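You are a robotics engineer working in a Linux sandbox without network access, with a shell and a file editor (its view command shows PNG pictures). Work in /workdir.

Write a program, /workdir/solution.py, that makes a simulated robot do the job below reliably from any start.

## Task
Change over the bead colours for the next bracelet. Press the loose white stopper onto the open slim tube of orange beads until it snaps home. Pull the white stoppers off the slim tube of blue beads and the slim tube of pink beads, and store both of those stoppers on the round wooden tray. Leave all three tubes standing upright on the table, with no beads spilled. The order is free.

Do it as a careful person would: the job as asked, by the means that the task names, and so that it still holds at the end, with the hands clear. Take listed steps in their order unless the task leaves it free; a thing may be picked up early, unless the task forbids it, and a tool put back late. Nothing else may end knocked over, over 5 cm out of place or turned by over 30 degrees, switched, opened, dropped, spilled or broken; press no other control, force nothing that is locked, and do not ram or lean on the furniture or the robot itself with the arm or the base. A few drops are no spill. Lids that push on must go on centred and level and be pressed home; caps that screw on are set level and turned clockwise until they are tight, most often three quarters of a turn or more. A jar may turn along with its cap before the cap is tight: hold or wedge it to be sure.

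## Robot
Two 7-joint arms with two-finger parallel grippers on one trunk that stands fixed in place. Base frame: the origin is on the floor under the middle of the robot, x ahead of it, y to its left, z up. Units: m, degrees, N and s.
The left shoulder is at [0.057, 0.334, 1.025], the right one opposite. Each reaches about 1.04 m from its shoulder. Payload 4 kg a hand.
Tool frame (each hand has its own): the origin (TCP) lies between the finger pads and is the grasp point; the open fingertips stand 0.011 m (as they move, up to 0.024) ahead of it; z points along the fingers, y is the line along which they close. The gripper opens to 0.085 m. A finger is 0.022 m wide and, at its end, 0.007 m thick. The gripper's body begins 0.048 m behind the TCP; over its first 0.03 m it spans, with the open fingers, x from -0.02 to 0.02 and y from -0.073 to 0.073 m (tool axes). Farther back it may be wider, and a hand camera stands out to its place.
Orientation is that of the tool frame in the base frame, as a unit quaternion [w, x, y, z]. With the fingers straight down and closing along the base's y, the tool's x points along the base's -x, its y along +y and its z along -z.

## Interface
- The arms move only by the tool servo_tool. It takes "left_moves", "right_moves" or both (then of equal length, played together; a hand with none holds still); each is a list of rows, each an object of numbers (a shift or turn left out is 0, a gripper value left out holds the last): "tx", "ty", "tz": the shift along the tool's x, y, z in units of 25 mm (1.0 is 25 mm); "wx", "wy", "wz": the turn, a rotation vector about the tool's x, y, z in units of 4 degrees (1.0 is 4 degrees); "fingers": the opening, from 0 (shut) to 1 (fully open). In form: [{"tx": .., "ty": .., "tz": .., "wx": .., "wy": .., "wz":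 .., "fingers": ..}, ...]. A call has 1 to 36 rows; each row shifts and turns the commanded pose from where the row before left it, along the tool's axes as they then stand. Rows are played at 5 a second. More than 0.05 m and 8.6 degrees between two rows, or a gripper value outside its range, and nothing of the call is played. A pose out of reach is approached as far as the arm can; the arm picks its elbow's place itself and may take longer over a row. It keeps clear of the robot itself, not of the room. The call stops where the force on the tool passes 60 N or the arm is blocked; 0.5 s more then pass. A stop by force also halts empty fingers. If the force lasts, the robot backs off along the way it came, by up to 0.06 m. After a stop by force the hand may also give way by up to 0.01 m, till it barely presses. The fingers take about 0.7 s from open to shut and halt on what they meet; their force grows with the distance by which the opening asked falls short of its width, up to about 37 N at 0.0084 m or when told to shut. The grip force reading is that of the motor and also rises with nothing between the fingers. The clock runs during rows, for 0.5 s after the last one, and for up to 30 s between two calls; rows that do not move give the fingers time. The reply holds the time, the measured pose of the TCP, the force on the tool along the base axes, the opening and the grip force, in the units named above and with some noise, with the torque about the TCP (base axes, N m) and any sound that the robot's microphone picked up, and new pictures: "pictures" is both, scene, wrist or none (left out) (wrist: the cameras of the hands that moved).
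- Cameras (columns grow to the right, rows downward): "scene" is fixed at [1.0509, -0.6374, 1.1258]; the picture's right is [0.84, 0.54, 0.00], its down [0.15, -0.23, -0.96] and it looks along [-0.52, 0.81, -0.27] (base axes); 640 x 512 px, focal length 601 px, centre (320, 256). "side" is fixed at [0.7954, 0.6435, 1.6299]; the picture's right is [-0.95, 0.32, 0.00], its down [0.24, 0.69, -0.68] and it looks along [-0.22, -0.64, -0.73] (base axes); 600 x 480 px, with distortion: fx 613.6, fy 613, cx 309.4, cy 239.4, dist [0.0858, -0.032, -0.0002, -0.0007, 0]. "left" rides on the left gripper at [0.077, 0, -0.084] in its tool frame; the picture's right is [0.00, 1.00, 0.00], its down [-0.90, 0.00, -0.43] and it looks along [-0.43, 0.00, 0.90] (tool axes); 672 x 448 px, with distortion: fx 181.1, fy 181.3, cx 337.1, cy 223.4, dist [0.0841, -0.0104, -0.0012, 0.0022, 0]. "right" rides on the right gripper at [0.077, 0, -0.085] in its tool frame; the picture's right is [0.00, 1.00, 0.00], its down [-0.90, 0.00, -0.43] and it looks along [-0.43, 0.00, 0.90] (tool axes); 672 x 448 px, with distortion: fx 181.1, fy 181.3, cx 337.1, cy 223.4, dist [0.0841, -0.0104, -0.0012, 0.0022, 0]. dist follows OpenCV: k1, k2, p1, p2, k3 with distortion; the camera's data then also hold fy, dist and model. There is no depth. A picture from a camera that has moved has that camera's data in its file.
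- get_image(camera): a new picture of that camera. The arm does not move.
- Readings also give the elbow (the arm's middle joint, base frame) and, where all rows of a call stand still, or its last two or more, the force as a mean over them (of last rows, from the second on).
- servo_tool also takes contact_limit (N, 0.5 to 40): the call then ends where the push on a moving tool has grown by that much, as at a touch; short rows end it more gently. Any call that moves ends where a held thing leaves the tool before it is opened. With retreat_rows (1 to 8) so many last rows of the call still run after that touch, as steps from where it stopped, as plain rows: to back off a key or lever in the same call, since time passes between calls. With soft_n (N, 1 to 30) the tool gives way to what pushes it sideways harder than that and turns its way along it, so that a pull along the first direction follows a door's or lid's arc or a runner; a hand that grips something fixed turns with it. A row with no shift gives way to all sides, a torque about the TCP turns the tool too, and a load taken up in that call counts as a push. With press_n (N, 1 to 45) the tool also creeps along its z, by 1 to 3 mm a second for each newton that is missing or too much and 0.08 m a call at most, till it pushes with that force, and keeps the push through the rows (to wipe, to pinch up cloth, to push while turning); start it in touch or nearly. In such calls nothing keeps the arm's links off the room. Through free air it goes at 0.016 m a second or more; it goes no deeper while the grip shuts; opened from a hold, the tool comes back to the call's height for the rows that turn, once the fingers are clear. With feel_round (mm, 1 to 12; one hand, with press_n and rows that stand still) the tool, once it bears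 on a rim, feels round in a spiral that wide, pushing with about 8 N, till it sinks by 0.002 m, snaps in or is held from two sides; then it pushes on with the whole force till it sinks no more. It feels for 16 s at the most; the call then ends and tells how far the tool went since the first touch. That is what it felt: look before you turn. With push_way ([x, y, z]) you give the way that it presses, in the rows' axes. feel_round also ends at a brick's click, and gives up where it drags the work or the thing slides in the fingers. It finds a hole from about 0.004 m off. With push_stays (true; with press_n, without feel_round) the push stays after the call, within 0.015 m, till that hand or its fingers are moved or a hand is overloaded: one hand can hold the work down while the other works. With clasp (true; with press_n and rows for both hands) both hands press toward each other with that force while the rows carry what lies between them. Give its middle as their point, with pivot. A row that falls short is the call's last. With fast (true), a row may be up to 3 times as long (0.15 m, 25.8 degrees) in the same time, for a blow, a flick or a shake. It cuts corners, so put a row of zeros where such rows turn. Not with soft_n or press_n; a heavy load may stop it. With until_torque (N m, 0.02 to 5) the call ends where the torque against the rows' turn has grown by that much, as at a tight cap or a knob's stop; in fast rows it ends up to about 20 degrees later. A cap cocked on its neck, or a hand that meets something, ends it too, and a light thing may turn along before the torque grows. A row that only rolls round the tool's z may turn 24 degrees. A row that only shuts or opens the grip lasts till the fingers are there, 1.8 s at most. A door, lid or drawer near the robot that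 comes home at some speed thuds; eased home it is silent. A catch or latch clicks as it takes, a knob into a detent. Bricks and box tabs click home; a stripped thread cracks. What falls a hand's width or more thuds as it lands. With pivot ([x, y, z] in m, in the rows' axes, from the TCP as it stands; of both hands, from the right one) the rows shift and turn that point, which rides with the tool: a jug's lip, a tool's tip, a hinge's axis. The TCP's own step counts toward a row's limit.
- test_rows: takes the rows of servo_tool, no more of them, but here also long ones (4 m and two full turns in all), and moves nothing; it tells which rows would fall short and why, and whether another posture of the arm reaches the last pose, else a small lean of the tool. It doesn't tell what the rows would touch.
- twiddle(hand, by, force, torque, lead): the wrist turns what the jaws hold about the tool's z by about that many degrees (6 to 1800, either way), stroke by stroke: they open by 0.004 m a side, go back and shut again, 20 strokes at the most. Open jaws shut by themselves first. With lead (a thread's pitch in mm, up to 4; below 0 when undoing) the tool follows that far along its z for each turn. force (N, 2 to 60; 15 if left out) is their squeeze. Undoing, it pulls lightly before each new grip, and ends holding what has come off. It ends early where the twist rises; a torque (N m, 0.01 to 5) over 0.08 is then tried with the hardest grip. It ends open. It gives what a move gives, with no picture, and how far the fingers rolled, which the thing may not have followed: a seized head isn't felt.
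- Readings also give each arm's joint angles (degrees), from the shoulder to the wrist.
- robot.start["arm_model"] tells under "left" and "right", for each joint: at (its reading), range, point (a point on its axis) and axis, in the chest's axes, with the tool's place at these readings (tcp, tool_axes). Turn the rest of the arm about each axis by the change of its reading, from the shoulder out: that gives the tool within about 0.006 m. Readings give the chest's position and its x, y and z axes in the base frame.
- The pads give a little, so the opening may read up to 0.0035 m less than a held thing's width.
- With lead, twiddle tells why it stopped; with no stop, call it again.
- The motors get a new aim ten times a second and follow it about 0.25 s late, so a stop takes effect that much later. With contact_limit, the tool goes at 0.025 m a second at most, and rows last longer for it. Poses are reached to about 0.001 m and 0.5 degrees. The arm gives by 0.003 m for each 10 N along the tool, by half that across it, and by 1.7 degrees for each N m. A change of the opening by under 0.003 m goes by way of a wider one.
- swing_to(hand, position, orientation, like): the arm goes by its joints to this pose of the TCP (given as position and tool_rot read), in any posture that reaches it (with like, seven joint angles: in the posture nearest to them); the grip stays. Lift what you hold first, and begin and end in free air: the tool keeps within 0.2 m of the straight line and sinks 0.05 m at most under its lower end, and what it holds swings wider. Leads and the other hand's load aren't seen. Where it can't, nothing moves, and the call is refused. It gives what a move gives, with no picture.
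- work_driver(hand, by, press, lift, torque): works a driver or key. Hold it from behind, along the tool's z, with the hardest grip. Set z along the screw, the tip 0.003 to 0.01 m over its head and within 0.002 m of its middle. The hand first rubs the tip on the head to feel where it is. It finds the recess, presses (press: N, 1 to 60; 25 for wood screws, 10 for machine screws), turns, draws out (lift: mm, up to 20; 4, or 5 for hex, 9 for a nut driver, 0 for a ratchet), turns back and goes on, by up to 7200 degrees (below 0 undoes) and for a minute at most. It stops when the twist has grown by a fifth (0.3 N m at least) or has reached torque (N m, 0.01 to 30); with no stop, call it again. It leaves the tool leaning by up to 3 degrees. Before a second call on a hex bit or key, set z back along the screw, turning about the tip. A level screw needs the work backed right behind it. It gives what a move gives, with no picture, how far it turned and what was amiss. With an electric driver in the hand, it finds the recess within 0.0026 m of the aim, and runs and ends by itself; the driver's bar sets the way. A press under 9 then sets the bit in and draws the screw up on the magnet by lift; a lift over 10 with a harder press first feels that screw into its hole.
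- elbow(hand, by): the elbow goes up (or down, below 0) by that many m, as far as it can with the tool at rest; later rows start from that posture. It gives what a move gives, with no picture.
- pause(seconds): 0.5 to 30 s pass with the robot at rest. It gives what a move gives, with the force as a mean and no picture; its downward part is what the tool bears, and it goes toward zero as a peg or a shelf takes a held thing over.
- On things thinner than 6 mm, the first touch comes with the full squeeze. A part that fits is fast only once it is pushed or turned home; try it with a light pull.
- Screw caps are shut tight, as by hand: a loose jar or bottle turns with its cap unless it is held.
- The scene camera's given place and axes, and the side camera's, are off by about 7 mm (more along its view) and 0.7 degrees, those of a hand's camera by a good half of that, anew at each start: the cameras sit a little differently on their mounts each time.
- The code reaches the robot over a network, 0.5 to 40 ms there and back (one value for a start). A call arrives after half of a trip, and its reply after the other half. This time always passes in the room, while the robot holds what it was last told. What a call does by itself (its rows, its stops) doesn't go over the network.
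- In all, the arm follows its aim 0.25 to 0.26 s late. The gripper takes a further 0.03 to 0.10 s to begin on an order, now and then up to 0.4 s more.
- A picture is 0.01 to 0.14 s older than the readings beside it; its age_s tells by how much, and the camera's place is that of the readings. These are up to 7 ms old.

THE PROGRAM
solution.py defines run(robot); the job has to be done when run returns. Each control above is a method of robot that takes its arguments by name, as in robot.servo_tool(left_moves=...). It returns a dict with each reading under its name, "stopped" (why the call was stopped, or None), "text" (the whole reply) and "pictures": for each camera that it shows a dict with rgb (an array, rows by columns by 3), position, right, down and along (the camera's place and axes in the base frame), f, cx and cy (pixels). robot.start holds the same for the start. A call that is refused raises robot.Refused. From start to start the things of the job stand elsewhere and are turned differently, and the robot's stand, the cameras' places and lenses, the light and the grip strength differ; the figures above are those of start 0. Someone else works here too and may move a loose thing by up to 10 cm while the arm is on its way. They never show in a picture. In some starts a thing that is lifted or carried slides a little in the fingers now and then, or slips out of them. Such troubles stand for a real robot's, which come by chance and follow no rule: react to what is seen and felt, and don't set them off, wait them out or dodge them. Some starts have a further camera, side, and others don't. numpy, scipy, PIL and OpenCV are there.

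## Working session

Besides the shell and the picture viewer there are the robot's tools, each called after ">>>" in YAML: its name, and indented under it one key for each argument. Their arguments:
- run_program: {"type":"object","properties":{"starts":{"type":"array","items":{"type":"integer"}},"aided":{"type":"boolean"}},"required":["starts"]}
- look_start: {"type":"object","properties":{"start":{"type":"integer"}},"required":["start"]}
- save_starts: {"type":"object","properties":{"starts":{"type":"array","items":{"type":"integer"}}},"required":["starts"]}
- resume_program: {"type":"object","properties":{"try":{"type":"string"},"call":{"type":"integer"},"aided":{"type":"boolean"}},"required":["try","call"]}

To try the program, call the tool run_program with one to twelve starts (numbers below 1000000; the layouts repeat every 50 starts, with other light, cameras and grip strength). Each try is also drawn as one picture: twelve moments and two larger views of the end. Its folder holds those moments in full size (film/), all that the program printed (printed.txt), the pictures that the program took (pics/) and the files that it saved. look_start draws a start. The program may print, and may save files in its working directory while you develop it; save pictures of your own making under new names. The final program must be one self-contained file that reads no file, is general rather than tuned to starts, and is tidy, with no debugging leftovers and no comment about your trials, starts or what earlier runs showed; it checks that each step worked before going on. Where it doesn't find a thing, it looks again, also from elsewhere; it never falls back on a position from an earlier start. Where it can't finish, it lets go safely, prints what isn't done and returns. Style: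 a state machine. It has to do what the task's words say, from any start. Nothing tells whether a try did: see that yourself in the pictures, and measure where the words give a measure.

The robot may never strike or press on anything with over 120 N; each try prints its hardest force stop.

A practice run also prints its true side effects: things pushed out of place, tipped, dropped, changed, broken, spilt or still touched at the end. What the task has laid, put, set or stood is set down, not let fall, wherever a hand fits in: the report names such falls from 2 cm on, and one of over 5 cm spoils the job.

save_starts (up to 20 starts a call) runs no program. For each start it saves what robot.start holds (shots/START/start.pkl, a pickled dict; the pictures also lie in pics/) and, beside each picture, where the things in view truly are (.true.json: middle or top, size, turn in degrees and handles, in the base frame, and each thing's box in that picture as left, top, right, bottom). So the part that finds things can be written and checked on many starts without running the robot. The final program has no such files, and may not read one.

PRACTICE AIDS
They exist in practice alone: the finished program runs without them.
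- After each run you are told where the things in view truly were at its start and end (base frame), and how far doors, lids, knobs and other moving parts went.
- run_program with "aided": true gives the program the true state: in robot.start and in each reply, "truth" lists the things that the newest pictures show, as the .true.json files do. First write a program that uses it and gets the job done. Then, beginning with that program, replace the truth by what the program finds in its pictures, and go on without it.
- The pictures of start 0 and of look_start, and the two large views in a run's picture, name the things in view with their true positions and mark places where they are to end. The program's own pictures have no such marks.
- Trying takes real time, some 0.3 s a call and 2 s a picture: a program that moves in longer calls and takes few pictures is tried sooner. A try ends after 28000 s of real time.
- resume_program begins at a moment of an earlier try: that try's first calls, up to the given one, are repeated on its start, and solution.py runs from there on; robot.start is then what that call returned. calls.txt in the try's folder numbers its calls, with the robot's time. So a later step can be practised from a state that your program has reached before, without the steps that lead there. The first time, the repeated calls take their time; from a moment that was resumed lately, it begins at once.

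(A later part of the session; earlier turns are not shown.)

```bash
cd /workdir; ls; ls dev runs; cat dev/p1_geometry.py
```

```text
dev
pics
runs
shots
solution.py
start0
dev:
base.py
e1.py
e2.py
e3.py
geo.py
layouts.json
m1.png
m2.png
mont.py
p1_geometry.py
p2_plan.py
study.py
summ.py
t_plan.py
t_spread.py

runs:
003_start0
004_start0
005_start0
"""Change over the bead colours: stopper the orange tube, open the blue and the pink one.

One hand holds a tube low down while the other presses or pulls its stopper.
A pose is (x, y, z, heading, lean): the TCP's place, the compass direction of the
fingers and their angle from straight down, with the hand camera on the upper side.
"""
import itertools
import math
from collections import Counter

import cv2
import numpy as np
from scipy import ndimage
from scipy.optimize import minimize
from scipy.spatial.transform import Rotation

# ------------------------------------------------------------------ sizes (m, degrees, N)

TABLE = 0.760
TUBE_R, TUBE_H = 0.0095, 0.080
HEAD_R, HEAD_H, PLUG_H = 0.010, 0.009, 0.005
TRAY_R, TRAY_RIM, TRAY_FLOOR = 0.070, 0.012, 0.004
MOUTH = TABLE + TUBE_H
COLOURS = ("orange", "blue", "pink")

HANDS = ("left", "right")
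OTHER = {"left": "right", "right": "left"}
SIDE = {"left": 1.0, "right": -1.0}
SHOULDER = {hand: np.array([0.058, 0.334 * SIDE[hand], 1.025]) for hand in HANDS}
WRIST_BACK, ARM_SPAN = 0.3095, 0.727
FULL_OPENING, HOLD_OPENING, PINCH_OPENING, RELEASE_OPENING = 0.085, 0.046, 0.038, 0.029
HOVER_Z = 0.94
UP = np.array([0.0, 0.0, 1.0])


# ------------------------------------------------------------------ poses and paths

def unit(heading):
    """Level unit vector of a heading."""
    a = np.radians(heading)
    return np.stack([np.cos(a), np.sin(a), np.zeros_like(a)], -1)


def axes(pose):
    """Tool axes (as columns) of one pose or of an array of poses."""
    ahead, lean = unit(pose[..., 3]), np.radians(pose[..., 4])[..., None]
    x = ahead * np.cos(lean) + UP * np.sin(lean)
    z = ahead * np.sin(lean) - UP * np.cos(lean)
    return np.stack([x, np.cross(z, x), z], -1)


def shifted(pose, by):
    return pose + np.append(by, [0.0, 0.0])


def pose_with(tool_point, place, heading, lean):
    """The pose that puts a point of the tool frame at a place."""
    pose = np.array([*place, heading, lean], float)
    return shifted(pose, -axes(pose) @ tool_point)


def hold_pose(xy, heading, lean):
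    """The pads round the lower half of a tube."""
    return pose_with([0.0, 0.0, 0.013], [*xy, TABLE + 0.037], heading, lean)


def pinch_pose(xy, z, heading, lean):
    """The pads' lowest corners at height z, on either side of a stopper's head."""
    return pose_with([-0.011, 0.0, 0.024], np.append(xy, z) + 0.001 * unit(heading), heading, lean)


def lane(pose, back, up=0.0, farther=0.0):
    """The way in to a pose: hovering above everything, just short of it, and there."""
    near = shifted(pose, up * UP - back * axes(pose)[:, 2])
    hover = shifted(near, (HOVER_Z - near[2]) * UP - farther * unit(pose[3]))
    return np.array([hover, near, pose])


def steps(way, stride, turn=7.0):
    """The poses along a way, after its first, at most a stride and a turn apart."""
    poses = []
    for a, b in zip(way[:-1], way[1:]):
        count = max(np.linalg.norm(b[:3] - a[:3]) / stride, np.linalg.norm(b[3:] - a[3:]) / turn, 1)
        poses.extend(np.linspace(a, b, math.ceil(count) + 1)[1:])
    return np.array(poses)


def padded(poses, before, total):
    """The same poses, standing still before and after, so many in all."""
    return poses[np.clip(np.arange(total) - before, 0, len(poses) - 1)]


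# ------------------------------------------------------------------ the shape of hand and arm

def fingertip(opening):
    """How far the fingertips stand ahead of the TCP."""
    return math.sqrt(0.0575 ** 2 - (opening / 2 - 0.0057) ** 2) - 0.033


def hand_boxes(opening):
    """Low and high corners, in the tool frame, of the boxes that make up a hand."""
    half, tip = opening / 2, fingertip(opening)
    boxes = np.array([  # x from, x to, half width, z from, z to
        (-0.017, 0.017, max(0.066, half + 0.031), -0.095, tip - 0.040),  # linkage
        (-0.011, 0.011, half + 0.0075, tip - 0.0375, tip),               # pads
        (-0.008, 0.008, half + 0.014, tip - 0.045, tip - 0.005),         # fingers
        (-0.053, -0.030, 0.020, -0.120, -0.070),                         # plug box
        (0.060, 0.097, 0.014, -0.112, -0.076),                           # camera
        (0.035, 0.070, 0.007, -0.125, -0.095),                           # its bracket
        (0.030, 0.077, 0.047, -0.162, -0.128)])                          # sensor bar
    return boxes[:, [0, 2, 3]] * [1, -1, 1], boxes[:, [1, 2, 4]]


def wrist_of(poses):
    return poses[..., :3] - WRIST_BACK * axes(poses)[..., 2]


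def spare_reach(hand, poses):
    """How much farther out (or in) the arm could bring its wrist."""
    span = np.linalg.norm(wrist_of(poses) - SHOULDER[hand], axis=-1)
    return np.minimum(ARM_SPAN - span, span - 0.25)


def rod_distance(points, a, b):
    along = (b - a)[..., None, :]
    offset = points - a[..., None, :]
    share = np.clip((offset * along).sum(-1) / (along ** 2).sum(-1), 0, 1)
    return np.linalg.norm(offset - share[..., None] * along, axis=-1)


def distance_to_arm(hand, poses, opening, points):
    """Distance of each point from the hand and forearm, for each pose."""
    turn = axes(poses)
    local = (points - poses[:, None, :3]) @ turn
    low, high = hand_boxes(opening)
    out = np.maximum(low - local[:, :, None], local[:, :, None] - high)
    knuckle = np.array([opening / 2 + 0.030, fingertip(opening) - 0.046])
    normal = np.array([knuckle[1] + 0.064, 0.066 - knuckle[0]])
    slope = (np.abs(local[..., 1]) - knuckle[0]) * normal[0] + (local[..., 2] - knuckle[1]) * normal[1]
    out[:, :, 0, 1] = np.maximum(out[:, :, 0, 1], slope / np.linalg.norm(normal))
    boxes = np.linalg.norm(np.maximum(out, 0), axis=-1) + np.minimum(out.max(-1), 0)
    wrist = wrist_of(poses)
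    body = rod_distance(points, poses[:, :3] - 0.125 * turn[..., 2], wrist) - 0.039
    forearm = rod_distance(points, wrist, SHOULDER[hand][None]) - 0.050
    return np.minimum(boxes.min(-1), np.minimum(body, forearm))


def clearance(hand, poses, opening, balls):
    """For each pose, the least gap to a set of balls (x, y, z, radius)."""
    if not len(balls):
        return np.ones(len(poses))
    return (distance_to_arm(hand, poses, opening, balls[None, :, :3]) - balls[:, 3]).min(-1)


def gap_between_arms(poses):
    """The least gap between the two arms while they pass through their poses together."""
    low, high = hand_boxes(HOLD_OPENING)
    shares = np.array(list(itertools.product((0, 1), (0, 0.5, 1), (0, 1))))
    corners = (low[1:, None] + shares * (high - low)[1:, None]).reshape(-1, 3)
    linkage = [(0, side * y, z) for side in (-1, 1) for y, z in ((0.042, -0.03), (0.056, -0.065))]
    body = [(0, 0, -z) for z in np.linspace(0.125, WRIST_BACK, 6)]
    local = np.vstack([corners, linkage, body])
    radii = np.concatenate([np.zeros(len(corners)), [0.014] * len(linkage), [0.043] * len(body)])
    gaps = []
    for hand in HANDS:
        points = poses[hand][:, None, :3] + local @ axes(poses[hand]).transpose(0, 2, 1)
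        gaps.append((distance_to_arm(OTHER[hand], poses[OTHER[hand]], HOLD_OPENING, points) - radii).min())
    return min(gaps)
```

```bash
cd /workdir; cat dev/p2_plan.py; cat dev/base.py; cat dev/geo.py; cat dev/mont.py
```

```text
# ------------------------------------------------------------------ what stands on the table

def ring(centre, radius, z, ball, count):
    """Balls round a level circle."""
    places = np.append(centre, z) + radius * unit(np.linspace(0, 360, count, endpoint=False))
    return np.column_stack([places, np.full(count, ball)])


def stopper_ball(xy, floor=TABLE):
    return np.array([[*xy, floor + 0.006, 0.011]])


class Scene:
    """Where the things were last seen."""

    def __init__(self):
        self.tubes = {}
        self.loose = None
        self.tray = None
        self.vase = None
        self.on_tray = np.zeros((0, 2))

    def obstacles(self, but=None):
        """Balls that cover the tubes, the loose stopper and the vase with its needles."""
        balls = [np.zeros((0, 4))]
        for colour, xy in self.tubes.items():
            if colour != but:
                balls.append([[*xy, TABLE + height, 0.011] for height in np.linspace(0.01, 0.081, 6)])
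        if self.loose is not None and but != "loose":
            balls.append(stopper_ball(self.loose))
        if self.vase is not None:
            body = ((0.022, 0.019), (0.046, 0.012), (0.060, 0.012), (0.074, 0.016))
            balls.append([[*self.vase, TABLE + height, radius] for height, radius in body])
            for height in (0.090, 0.108, 0.126):
                balls.append(ring(self.vase, (height - 0.04) / 3, TABLE + height, 0.006, 10))
        return np.vstack(balls)

    def tray_clutter(self):
        """Balls that cover the tray's rim and the low things that lie in it."""
        low = np.column_stack([self.on_tray, np.tile([TABLE + 0.013, 0.004], (len(self.on_tray), 1))])
        return np.vstack([ring(self.tray, TRAY_R - 0.0025, TABLE + TRAY_RIM - 0.003, 0.003, 60), low])


# ------------------------------------------------------------------ choosing the ways in

ENOUGH, AMPLE = 0.012, 0.028


def headings(hand, step=10.0):
    """Headings that suit an arm: from a little outward to well inward."""
    return -SIDE[hand] * np.arange(-40.0, 101.0, step)


def lane_margins(hand, lanes, opening, balls):
    """The least gap along each lane, or -1 where part of it is out of reach."""
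    lanes = np.asarray(lanes)
    down = np.linspace(lanes[:, 0], lanes[:, 1], 7, axis=1)
    inward = np.linspace(lanes[:, 1], lanes[:, 2], 4, axis=1)[:, 1:]
    poses = np.concatenate([down, inward], axis=1)
    reach = spare_reach(hand, poses).min(1)
    margins = np.full(len(lanes), -1.0)
    for chunk in np.array_split(np.flatnonzero(reach > 0), 1 + len(lanes) // 100):
        if len(chunk):
            gaps = clearance(hand, poses[chunk].reshape(-1, 5), opening, balls).reshape(len(chunk), -1)
            margins[chunk] = np.minimum(gaps.min(1), ENOUGH + 0.003 + reach[chunk])
    return margins


def hold_lane(xy, heading, lean):
    return lane(hold_pose(xy, heading, lean), back=0.04, farther=0.05)


def pinch_lane(xy, z, heading, lean):
    return lane(pinch_pose(xy, z, heading, lean), back=0.0, up=0.025)


class Stance:
    """How the two hands stand at a tube: one holds it, the upper one works its stopper."""

    gaps = {}

    def __init__(self, upper, hold, pinch):
        self.upper, self.holder = upper, OTHER[upper]
        self.hold, self.pinch = hold, pinch

    def lanes(self, xy):
        return {self.holder: hold_lane(xy, *self.hold), self.upper: pinch_lane(xy, MOUTH, *self.pinch)}

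    def spread(self):
        """The angle between the hands' headings."""
        return SIDE[self.upper] * (self.hold[0] - self.pinch[0])

    def gap(self):
        """The least gap between the hands, which is the same at any tube."""
        key = self.spread(), self.hold[1], self.pinch[1]
        if key not in Stance.gaps:
            level = Stance("left", (key[0] / 2, key[1]), (-key[0] / 2, key[2])).lanes((0.6, 0.0))
            upper = steps(level["left"], 0.02)
            Stance.gaps[key] = gap_between_arms({"left": upper, "right": padded(level["right"][2:], 0, len(upper))})
        return Stance.gaps[key]

    def margin(self, xy, balls):
        lanes = self.lanes(xy)
        return min(lane_margins(self.holder, [lanes[self.holder]], HOLD_OPENING, balls)[0],
                   lane_margins(self.upper, [lanes[self.upper]], PINCH_OPENING, balls)[0])


def best_stance(xy, upper, balls, pinch_leans=(45.0, 55.0), barred=()):
    """The stance with the most room round a tube, and that room."""
    holder = OTHER[upper]
    holds = [hold for hold in itertools.product(headings(holder), (62.0, 66.0, 70.0))
             if (holder, hold[0]) not in barred]
    pinches = [pinch for pinch in itertools.product(headings(upper), pinch_leans)
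               if (upper, pinch[0]) not in barred]
    hold_room = lane_margins(holder, [hold_lane(xy, *hold) for hold in holds], HOLD_OPENING, balls)
    pinch_room = lane_margins(upper, [pinch_lane(xy, MOUTH, *pinch) for pinch in pinches], PINCH_OPENING, balls)
    best, best_room, best_score = None, -1.0, -1.0
    for i, j in itertools.product(np.flatnonzero(hold_room > 0), np.flatnonzero(pinch_room > 0)):
        stance = Stance(upper, holds[i], pinches[j])
        if 100 <= stance.spread() <= 170:
            room = min(hold_room[i], pinch_room[j], stance.gap() + 0.003, 4 * stance.gap() - 0.02)
            strain = abs(stance.spread() - 130) + max(abs(stance.hold[0]), abs(stance.pinch[0]))
            ease = min(hold_room[i], 0.05) + min(pinch_room[j], 0.05)
            score = min(room, 0.020) + 0.1 * ease - 0.00003 * strain
            if score > best_score:
                best, best_room, best_score = stance, room, score
    return best, best_room


def best_pickup(hand, xy, z, balls, leans=(45.0, 55.0), barred=()):
    """The (heading, lean) with the most room for picking up a stopper, and that room."""
    options = [option for option in itertools.product(headings(hand), leans) if (hand, option[0]) not in barred]
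    room = lane_margins(hand, [pinch_lane(xy, z, *option) for option in options], PINCH_OPENING, balls)
    strain = np.array([abs(heading + 50 * SIDE[hand]) + abs(lean - 55) for heading, lean in options])
    best = np.argmax(np.minimum(room, AMPLE) - 0.00003 * strain)
    return options[best], room[best]


def best_tray_lane(hand, scene, hang, leans, more_to_come):
    """The way in to a free spot of the tray, that spot, and the room there.

    With another stopper to come, the spot is the first of the best pair of spots.
    """
    clutter, tall = scene.tray_clutter(), scene.obstacles()
    grid = np.arange(-0.048, 0.049, 0.006)
    spots = scene.tray + np.array([xy for xy in itertools.product(grid, grid) if math.hypot(*xy) < 0.05])
    edges = np.vstack([clutter, tall[tall[:, 2] < TABLE + 0.03]])
    free = (np.linalg.norm(spots[:, None] - edges[:, :2], axis=-1) - edges[:, 3]).min(1) - HEAD_R
    lanes, rooms, kept = [], [], []
    for spot, around in zip(spots[free > 0.003], free[free > 0.003]):
        poses = np.array([pinch_pose(spot, TABLE + TRAY_FLOOR + hang, *option)
                          for option in itertools.product(headings(hand, 7.0), leans)])
        poses = poses[spare_reach(hand, poses) > 0]
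        if not len(poses):
            continue
        room = np.minimum(clearance(hand, poses, RELEASE_OPENING, tall),
                          2 * clearance(hand, poses, RELEASE_OPENING, clutter) + 0.003)
        order = np.argsort(-room)[:4]
        options = [lane(pose, back, 0.02) for pose in poses[order] for back in (0.0, 0.05)]
        room = np.minimum(np.repeat(room[order], 2), lane_margins(hand, options, RELEASE_OPENING, tall))
        lanes.append(options[room.argmax()])
        rooms.append(min(room.max(), around + 0.006))
        kept.append(spot)
    if not kept:
        return None, None, -1.0
    rooms = np.array(rooms)
    best = rooms.argmax()
    if more_to_come:
        balls = np.vstack([stopper_ball(spot, TABLE + TRAY_FLOOR) for spot in kept])
        past = distance_to_arm(hand, np.array(lanes)[:, 2], RELEASE_OPENING, balls[None, :, :3]) - balls[:, 3]
        apart = np.linalg.norm(balls[:, None, :2] - balls[:, :2], axis=-1) - 2 * HEAD_R
        second = np.minimum(np.minimum(2 * past + 0.003, apart), rooms[:, None]).max(0)
        best = (np.minimum(rooms, second) + 0.1 * (rooms + second)).argmax()
    return lanes[best], kept[best], rooms[best]
import math, pickle
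import numpy as np
from scipy.spatial.transform import Rotation as Rot
np.set_printoptions(precision=4, suppress=True, linewidth=160)
UP = np.array([0, 0, 1.0])

def frame(az, tilt, cam_up=True):
    """tool z points along azimuth az (deg), tilt deg from straight down; camera on upper side"""
    a, t = math.radians(az), math.radians(tilt)
    u = np.array([math.cos(a), math.sin(a), 0])
    z = u * math.sin(t) - UP * math.cos(t)
    x = u * math.cos(t) + UP * math.sin(t)
    if not cam_up: x = -x
    return np.column_stack([x, np.cross(z, x), z])

def quat(R):
    q = Rot.from_matrix(R).as_quat(); return [float(q[3]), float(q[0]), float(q[1]), float(q[2])]

class Bot:
    def __init__(s, robot):
        s.r = robot; s.last = dict(robot.start); s.log = []; s.keep(robot.start, 'start')
    def keep(s, rep, tag):
        s.last.update(rep); s.log.append((tag, rep)); return rep
    def save(s):
        pickle.dump(s.log, open('log.pkl', 'wb'))
    def pose(s, h):
        q = s.last[h + '_tool_rot']
        return np.array(s.last[h + '_position']), Rot.from_quat([q[1], q[2], q[3], q[0]]).as_matrix()
    def rows(s, h, way, step=0.04, turn=7.0, fingers=None, start=None):
        p, R = start or s.pose(h); out = []
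        for p1, R1 in way:
            p1 = np.array(p1, float)
            if R1 is None: R1 = R
            rv = Rot.from_matrix(R.T @ R1).as_rotvec()
            n = max(1, math.ceil(np.linalg.norm(p1 - p) / step), math.ceil(math.degrees(np.linalg.norm(rv)) / turn))
            d = (p1 - p) / n; w = np.degrees(rv) / n / 4; dR = Rot.from_rotvec(rv / n).as_matrix()
            for i in range(n):
                t = R.T @ d / 0.025
                row = dict(tx=t[0], ty=t[1], tz=t[2], wx=w[0], wy=w[1], wz=w[2])
                if fingers is not None: row['fingers'] = fingers
                out.append({k: float(v) for k, v in row.items()}); R = R @ dR
            p = p1
        return out
    def show(s, tag, hands=('left', 'right')):
        L = s.last
        extra = [l for l in L['text'].split('\n') if not l.startswith(('left', 'right', 'time_s', 'chest'))]
        for h in hands:
            print(tag, L['time_s'], h[0], L[h + '_position'], 'F', L[h + '_force'], 'w', L[h + '_width'], L['stopped'] or '', extra or '')
    def move(s, h, p, R=None, step=0.04, turn=7.0, fingers=None, tag='move', **kw):
        return s.play(h, s.rows(h, [(p, R)], step, turn, fingers), tag, **kw)
    def play(s, h, rows, tag='rows', **kw):
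        while rows:
            part, rows = rows[:36], rows[36:]
            k = dict(kw)
            if rows: k.pop('pictures', None)
            rep = s.keep(s.r.servo_tool(**{h + '_moves': part}, **k), tag)
            s.show(tag, [h])
            if rep['stopped']: break
        return rep
    def grip(s, h, f, tag='grip', **kw):
        return s.play(h, [dict(fingers=f)], tag, **kw)
    def swing(s, h, p, R, like=None):
        kw = dict(like=like) if like else {}
        rep = s.keep(s.r.swing_to(hand=h, position=[float(v) for v in p], orientation=quat(R), **kw), 'swing'); s.show('swing', [h]); return rep
    def pic(s, c, tag='pic'):
        rep = s.r.get_image(camera=c); s.log.append((tag, rep)); return rep
import numpy as np, cv2
from scipy.spatial.transform import Rotation as Rot
def project(cam,P):
    d=np.asarray(P,float)-cam['position']
    x=d@cam['right']; y=d@cam['down']; z=d@cam['along']
    x=x/z; y=y/z
    if 'dist' in cam:
        k1,k2,p1,p2,k3=cam['dist']; r2=x*x+y*y; g=1+r2*(k1+r2*(k2+r2*k3))
        x,y=x*g+2*p1*x*y+p2*(r2+2*x*x), y*g+p1*(r2+2*y*y)+2*p2*x*y
    return np.stack([cam['f']*x+cam['cx'],cam.get('fy',cam['f'])*y+cam['cy']],-1)
def pose(rep,h):
    q=rep[h+'_tool_rot']; return np.array(rep[h+'_position']),Rot.from_quat([q[1],q[2],q[3],q[0]]).as_matrix()
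import cv2, numpy as np, sys
def mont(files,out,cols=3,scale=1.0):
    ims=[cv2.imread(f) for f in files]
    h=max(i.shape[0] for i in ims); w=max(i.shape[1] for i in ims)
    rows=(len(ims)+cols-1)//cols
    M=np.zeros((rows*h,cols*w,3),np.uint8)
    for k,i in enumerate(ims):
        r,c=divmod(k,cols); M[r*h:r*h+i.shape[0],c*w:c*w+i.shape[1]]=i
        cv2.putText(M,files[k][-28:],(c*w+4,r*h+16),0,0.5,(0,0,255),1)
    if scale!=1: M=cv2.resize(M,None,fx=scale,fy=scale,interpolation=cv2.INTER_AREA)
    cv2.imwrite(out,M)
if __name__=='__main__':
    mont(sys.argv[4:],sys.argv[1],int(sys.argv[2]),float(sys.argv[3]))
```

```bash
cd /workdir; cat dev/e3.py; cat dev/t_plan.py; cat runs/005_start0/printed.txt | cut -c1-220 | tail -50; ls runs/004_start0 runs/004_start0/pics; cat shots/0/pics/000_scene.true.json | head -c 2500
```

```text
def truth(b, near):
    print('      truth', [(t['name'][-4:], t['centre'], t['tilt']) for t in b.last.get('truth', []) if t['name'] in ('seed bead tube', 'bead tube stopper') and np.linalg.norm(np.array(t['centre'][:2]) - near[:2]) < 0.05])
def goto(b, h, p, R):
    for i in range(4):
        b.move(h, p, R, step=0.01, tag='goto')
        if np.linalg.norm((b.pose(h)[0] - p)[:2]) < 0.0003: break
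def run(robot):
    b = Bot(robot)
    try:
        T = np.array([0.548, -0.088, 0.76]); Rt = frame(-60, 40)
        C = np.array([0.5445, -0.0816, 0.8649])
        down = [float(v) for v in Rt.T @ -UP]
        for off in ([0, 0], [0.0007, 0], [0, -0.001], [-0.0013, 0]):
            print('=== plain', off)
            goto(b, 'left', C + [off[0], off[1], 0.0075], Rt)
            for i in range(7):
                b.play('left', b.rows('left', [(b.pose('left')[0] - [0, 0, 0.003], None)]) + [{}, {}], 'push')
                if 'heard' in b.last['text']: break
            truth(b, T)
            b.move('left', b.pose('left')[0] + [0, 0, 0.022], None, step=0.004, tag='up')
        for off in ([0.002, 0], [-0.002, 0.002], [0, 0]):
            print('=== feel', off)
            goto(b, 'left', C + [off[0], off[1], 0.0075], Rt)
            b.play('left', [{}] * 3, 'feel', press_n=20, feel_round=4, push_way=down); b.show('holder', ['right'])
            truth(b, T)
            b.move('left', b.pose('left')[0] + [0, 0, 0.022], None, step=0.004, tag='up')
    finally:
        b.save()
import json,time
exec(open('/workdir/dev/p1_geometry.py').read()+open('/workdir/dev/p2_plan.py').read())
np.set_printoptions(precision=3,suppress=True)
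def glue(tr):
    o=[]
    for a,b in (((-.058,.008),(.004,.062)),((-.041,.002),(.02,.056))):
        for t in np.linspace(0,1,15):
            for e in (-.005,0,.005): o.append([tr[0]+a[0]+(b[0]-a[0])*t-e*.66,tr[1]+a[1]+(b[1]-a[1])*t+e*.75])
    return np.array(o)
for tr in [(.884,.081),(.884,.031),(.884,-.019),(.834,-.019),(.784,.081)]:
    sc=Scene(); sc.tray=np.array(tr); sc.vase=sc.tray+[-.035,-.028]; sc.on_tray=glue(tr)
    t=time.time(); l,s,r=best_tray_lane('left',sc,0.004,(45.,52.,59.),True); t=time.time()-t
    sc.on_tray=np.vstack([sc.on_tray,ring(s,0.007,0,0,10)[:,:2]])
    l2,s2,r2=best_tray_lane('left',sc,0.004,(45.,52.,59.),False)
    print(tr,'%.1fs'%t,s-tr,l[2,3:],round(r,4),'|',s2-tr,l2[2,3:],round(r2,4), 'right',best_tray_lane('right',sc,0.004,(45.,52.,59.),False)[2])
L=json.load(open('/workdir/dev/layouts.json'))
for k,l in L.items():
    sc=Scene(); sc.tray=np.array(l['tray'][:2]); sc.vase=sc.tray+[-.035,-.028]; sc.tubes={c:np.array(v) for c,v in l['tubes'].items()}; sc.loose=sc.tray-[.214,.151]
    t=time.time(); row=[]
    po,pr=best_pickup('left',sc.loose,.766,sc.obstacles('loose')); sc.loose=None
    for c in 'obp':
        st,r=best_stance(sc.tubes[c],'left',sc.obstacles(c)); row.append('%s %3d %s'%(c,r*1000,st and (int(st.hold[0]),int(st.hold[1]),int(st.pinch[0]),int(st.pinch[1]))))
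    print(k,'pick %3d'%(pr*1000),int(po[0]),int(po[1]),row,'%.1fs'%(time.time()-t))
push 44.3 l [0.5454, -0.0815, 0.8661] F [-0.6, 0.7, 4.3] w 0.0203  
push 45.4 l [0.5457, -0.0818, 0.8659] F [-2.4, 1.2, 8.2] w 0.0203  
push 46.5 l [0.5451, -0.0818, 0.8647] F [-3.6, 2.1, 11.5] w 0.0203  ['heard: snap']
      truth [('tube', [0.549, -0.088, 0.8], 0), ('pper', [0.549, -0.088, 0.842], 0)]
up 48.3 l [0.5464, -0.0813, 0.88] F [0.0, -0.7, 1.3] w 0.0203  ['heard: pop']
=== plain [0, -0.001]
goto 49.0 l [0.5434, -0.0822, 0.8718] F [0.2, -0.1, 0.1] w 0.0203  
goto 49.7 l [0.5447, -0.0829, 0.8728] F [0.2, 0.9, 0.7] w 0.0203  
goto 50.4 l [0.5451, -0.0829, 0.8717] F [0.4, 0.9, 0.1] w 0.0203  
goto 51.1 l [0.5444, -0.082, 0.8731] F [0.1, -0.5, 0.0] w 0.0203  
push 52.2 l [0.5438, -0.0826, 0.87] F [0.9, -0.7, 0.3] w 0.0203  
push 53.3 l [0.5443, -0.0827, 0.8697] F [0.7, -0.6, 3.8] w 0.0203  
push 54.4 l [0.5449, -0.0827, 0.8692] F [-0.6, 1.2, 6.8] w 0.0203  
push 55.5 l [0.5446, -0.0814, 0.8652] F [-0.8, 0.7, 6.8] w 0.0203  ['heard: snap']
      truth [('tube', [0.548, -0.088, 0.8], 0), ('pper', [0.548, -0.088, 0.842], 0)]
up 57.3 l [0.5445, -0.0831, 0.884] F [1.1, 0.3, -0.3] w 0.0203  ['heard: pop']
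=== plain [-0.0013, 0]
goto 58.2 l [0.5426, -0.0817, 0.8714] F [0.5, -0.4, 0.0] w 0.0203  
goto 58.9 l [0.5437, -0.0812, 0.8722] F [-0.8, -0.8, -0.1] w 0.0203  
goto 59.6 l [0.5437, -0.0826, 0.8733] F [1.1, 0.2, -0.1] w 0.0203  
goto 60.3 l [0.5427, -0.0808, 0.8724] F [0.3, 0.2, -0.3] w 0.0203  
push 61.4 l [0.5429, -0.0803, 0.8698] F [-0.5, -0.3, 3.6] w 0.0203  
push 62.5 l [0.543, -0.0806, 0.8696] F [-0.6, 0.8, 7.0] w 0.0203  
push 63.6 l [0.5435, -0.081, 0.8648] F [1.8, 1.0, 3.1] w 0.0203  ['heard: snap']
      truth [('tube', [0.547, -0.087, 0.8], 0), ('pper', [0.547, -0.087, 0.842], 0)]
up 65.4 l [0.5426, -0.0813, 0.8847] F [0.1, -0.6, 0.4] w 0.0203  ['heard: pop']
=== feel [0.002, 0]
goto 66.3 l [0.5464, -0.0811, 0.8721] F [-0.4, -0.1, 0.1] w 0.0203  
goto 67.0 l [0.5464, -0.0812, 0.8726] F [0.1, 0.1, -0.2] w 0.0203  
goto 67.7 l [0.5468, -0.0823, 0.8721] F [0.2, 0.5, -0.7] w 0.0203  
goto 68.4 l [0.5465, -0.0806, 0.873] F [0.9, -1.1, -0.3] w 0.0203  
feel 72.8 l [0.5437, -0.0806, 0.8648] F [0.1, 0.3, 1.7] w 0.0203 stopped in row 3 (left hand): it sank and bears again, or is held from two sides; the commanded pose is now the measured one ['the left tool went since the
holder 72.8 r [0.5454, -0.097, 0.8019] F [-1.1, 0.8, 0.7] w 0.0188 stopped in row 3 (left hand): it sank and bears again, or is held from two sides; the commanded pose is now the measured one ['the left tool went since t
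      truth [('tube', [0.548, -0.087, 0.8], 0), ('pper', [0.548, -0.088, 0.842], 0)]
up 74.5 l [0.5439, -0.0811, 0.8866] F [-0.3, -0.1, 0.8] w 0.0203  ['heard: pop']
=== feel [-0.002, 0.002]
goto 75.4 l [0.5427, -0.0783, 0.872] F [0.3, 0.7, 0.1] w 0.0203  
goto 76.1 l [0.5415, -0.0804, 0.873] F [0.2, 0.3, 0.3] w 0.0203  
goto 76.8 l [0.5427, -0.0801, 0.8723] F [-0.2, -0.1, -0.1] w 0.0203  
goto 77.7 l [0.5432, -0.0794, 0.8719] F [0.0, -0.1, -0.3] w 0.0203  
feel 80.5 l [0.5437, -0.0804, 0.8647] F [2.0, -0.7, 0.7] w 0.0203 stopped in row 3 (left hand): it sank and bears again, or is held from two sides; the commanded pose is now the measured one ['the left tool went since th
holder 80.5 r [0.5451, -0.0965, 0.8019] F [-0.8, 0.5, 0.7] w 0.0188 stopped in row 3 (left hand): it sank and bears again, or is held from two sides; the commanded pose is now the measured one ['the left tool went since 
      truth [('tube', [0.548, -0.087, 0.8], 0), ('pper', [0.548, -0.087, 0.842], 0)]
up 82.2 l [0.5438, -0.0808, 0.8866] F [0.4, 0.5, -0.1] w 0.0203  ['heard: pop']
=== feel [0, 0]
goto 83.2 l [0.5445, -0.0816, 0.8723] F [-0.2, 0.5, -0.2] w 0.0203  
feel 91.0 l [0.5442, -0.0799, 0.865] F [-0.6, 0.6, 2.3] w 0.0203 stopped in row 3 (left hand): it sank and bears again, or is held from two sides; the commanded pose is now the measured one ['the left tool went since the
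holder 91.0 r [0.545, -0.0966, 0.8017] F [-0.3, 0.9, 0.4] w 0.0188 stopped in row 3 (left hand): it sank and bears again, or is held from two sides; the commanded pose is now the measured one ['the left tool went since t
      truth [('tube', [0.548, -0.087, 0.8], 1), ('pper', [0.548, -0.087, 0.842], 1)]
up 92.7 l [0.5453, -0.0797, 0.8867] F [-0.6, 0.7, -0.7] w 0.0203  ['heard: pop']
runs/004_start0:
calls.txt
film
film.png
log.pkl
pics
printed.txt
solution.py

runs/004_start0/pics:
000_left.json
000_left.png
000_right.json
000_right.png
000_scene.json
000_scene.png
000_side.json
000_side.png
004_right.json
004_right.png
005_right.json
005_right.png
006_right.json
006_right.png
006_scene.json
006_scene.png
007_left.json
007_left.png
008_left.json
008_left.png
008_scene.json
008_scene.png
009_left.json
009_left.png
009_scene.json
009_scene.png
020_left.json
020_left.png
020_scene.json
020_scene.png
021_right.json
021_right.png
022_left.json
022_left.png
022_scene.json
022_scene.png
023_right.json
023_right.png
036_left.json
036_left.png
036_scene.json
036_scene.png
039_right.json
039_right.png
039_scene.json
039_scene.png
{"time_s": 0.0, "things": [{"name": "seed bead tube", "centre": [0.714, 0.086, 0.8], "size": [0.019, 0.019, 0.08], "yaw": 108.0, "tilt": 0, "foot_top_z": [0.76, 0.84], "box": [381, 303, 396, 359]}, {"name": "seed bead tube", "centre": [0.548, -0.088, 0.8], "size": [0.019, 0.019, 0.08], "yaw": -64.0, "tilt": 0, "foot_top_z": [0.76, 0.84], "box": [211, 320, 228, 376]}, {"name": "round wooden tray", "centre": [0.884, 0.081, 0.766], "size": [0.14, 0.14, 0.012], "yaw": -150.0, "tilt": 0, "foot_top_z": [0.76, 0.772], "box": [449, 357, 563, 415]}, {"name": "seed bead tube", "centre": [0.598, 0.269, 0.8], "size": [0.019, 0.019, 0.08], "yaw": 83.0, "tilt": 0, "foot_top_z":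 [0.76, 0.84], "box": [369, 264, 381, 306]}, {"name": "bead tube stopper", "centre": [0.598, 0.269, 0.842], "size": [0.02, 0.02, 0.014], "yaw": 83.0, "tilt": 0, "foot_top_z": [0.835, 0.849], "box": [370, 257, 382, 267]}, {"name": "bead tube stopper", "centre": [0.548, -0.088, 0.842], "size": [0.02, 0.02, 0.014], "yaw": -64.0, "tilt": 0, "foot_top_z": [0.835, 0.849], "box": [211, 310, 226, 324]}, {"name": "bead tube stopper", "centre": [0.67, -0.07, 0.767], "size": [0.02, 0.02, 0.014], "yaw": -90.0, "tilt": 0, "foot_top_z": [0.76, 0.774], "box": [295, 379, 311, 394]}, {"name": "resin pendant", "centre": [0.853, 0.356, 0.763], "size": [0.03, 0.036, 0.006], "yaw": -60.0, "tilt": 0, "foot_top_z": [0.76, 0.766], "box": [520, 314, 542, 323]}, {"name": "resin pendant", "centre": [0.853, 0.449, 0.763], "size": [0.03, 0.036, 0.006], "yaw": -110.0, "tilt": 0, "foot_top_z": [0.76, 0.766], "box": [534, 298, 553, 306]}, {"name": "resin pendant", "centre": [0.865, 0.402, 0.763], "size": [0.03, 0.036, 0.006], "yaw": -85.0, "tilt": 0, "foot_top_z": [0.76, 0.766], "box": [534, 307, 556, 315]}, {"name": "tool drawer", "centre": [0.739, 0.37, 0.641], "handles": [[0.54, 0.37, 0.652]], "moves": "slides", "axis": [-1.0, 0.0, 0.0], "now": 0.0, "shut_open": [0.0, 0.32]}]}
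```

View /workdir/shots/0/pics/000_scene.png

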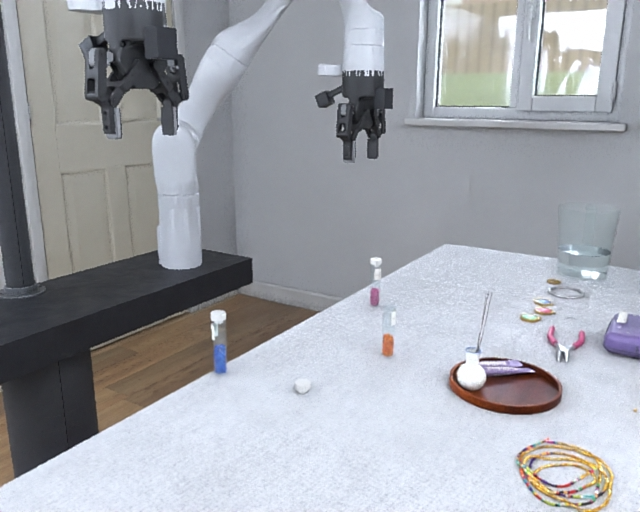

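View /workdir/shots/0/pics/000_side.png

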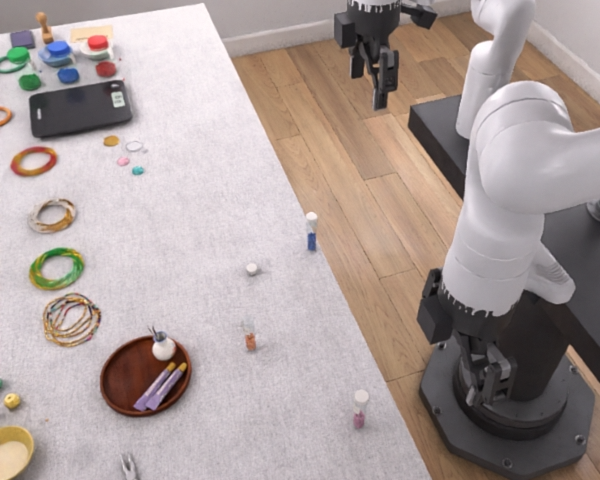

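```bash
cd /workdir; P=runs/004_start0/pics; python3 dev/mont.py dev/m1.png 3 0.9 $P/004_right.png $P/005_right.png $P/006_right.png $P/007_left.png $P/008_left.png $P/009_left.png $P/020_left.png $P/021_right.png $P/022_left.png $P/023_right.png $P/036_left.png $P/039_right.png; cat runs/004_start0/calls.txt | cut -c1-200 | head -50; cat $P/007_left.json
```

```text
1 3.5 s swing_to
2 8.9 s swing_to
3 10.4 s servo_tool
4 12.0 s servo_tool
5 13.1 s servo_tool
6 14.6 s servo_tool
7 16.1 s servo_tool
8 17.2 s servo_tool
9 18.6 s servo_tool
10 19.9 s servo_tool
11 21.2 s servo_tool
12 22.5 s servo_tool
13 23.8 s servo_tool
14 25.1 s servo_tool
15 26.4 s servo_tool
16 27.7 s servo_tool
17 28.9 s servo_tool
18 28.9 s get_image
19 30.0 s servo_tool
20 30.0 s get_image
21 31.4 s servo_tool
22 32.7 s servo_tool
23 34.0 s servo_tool
24 35.3 s servo_tool
25 36.6 s servo_tool
26 37.9 s servo_tool
27 39.2 s servo_tool
28 40.5 s servo_tool
29 41.9 s servo_tool
30 43.2 s servo_tool
31 45.2 s servo_tool
32 46.8 s servo_tool
33 47.9 s servo_tool
34 48.9 s servo_tool
{"position": [0.5343, -0.0646, 1.0106], "right": [-0.8658, -0.5005, -0.0002], "down": [-0.4848, 0.8388, -0.2478], "along": [0.1242, -0.2145, -0.9688], "f": 181.1, "cx": 337.1, "cy": 223.4, "fy": 181.3, "dist": [0.0841, -0.0104, -0.0012, 0.0022, 0], "model": "radial", "age_s": 0.11}
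```

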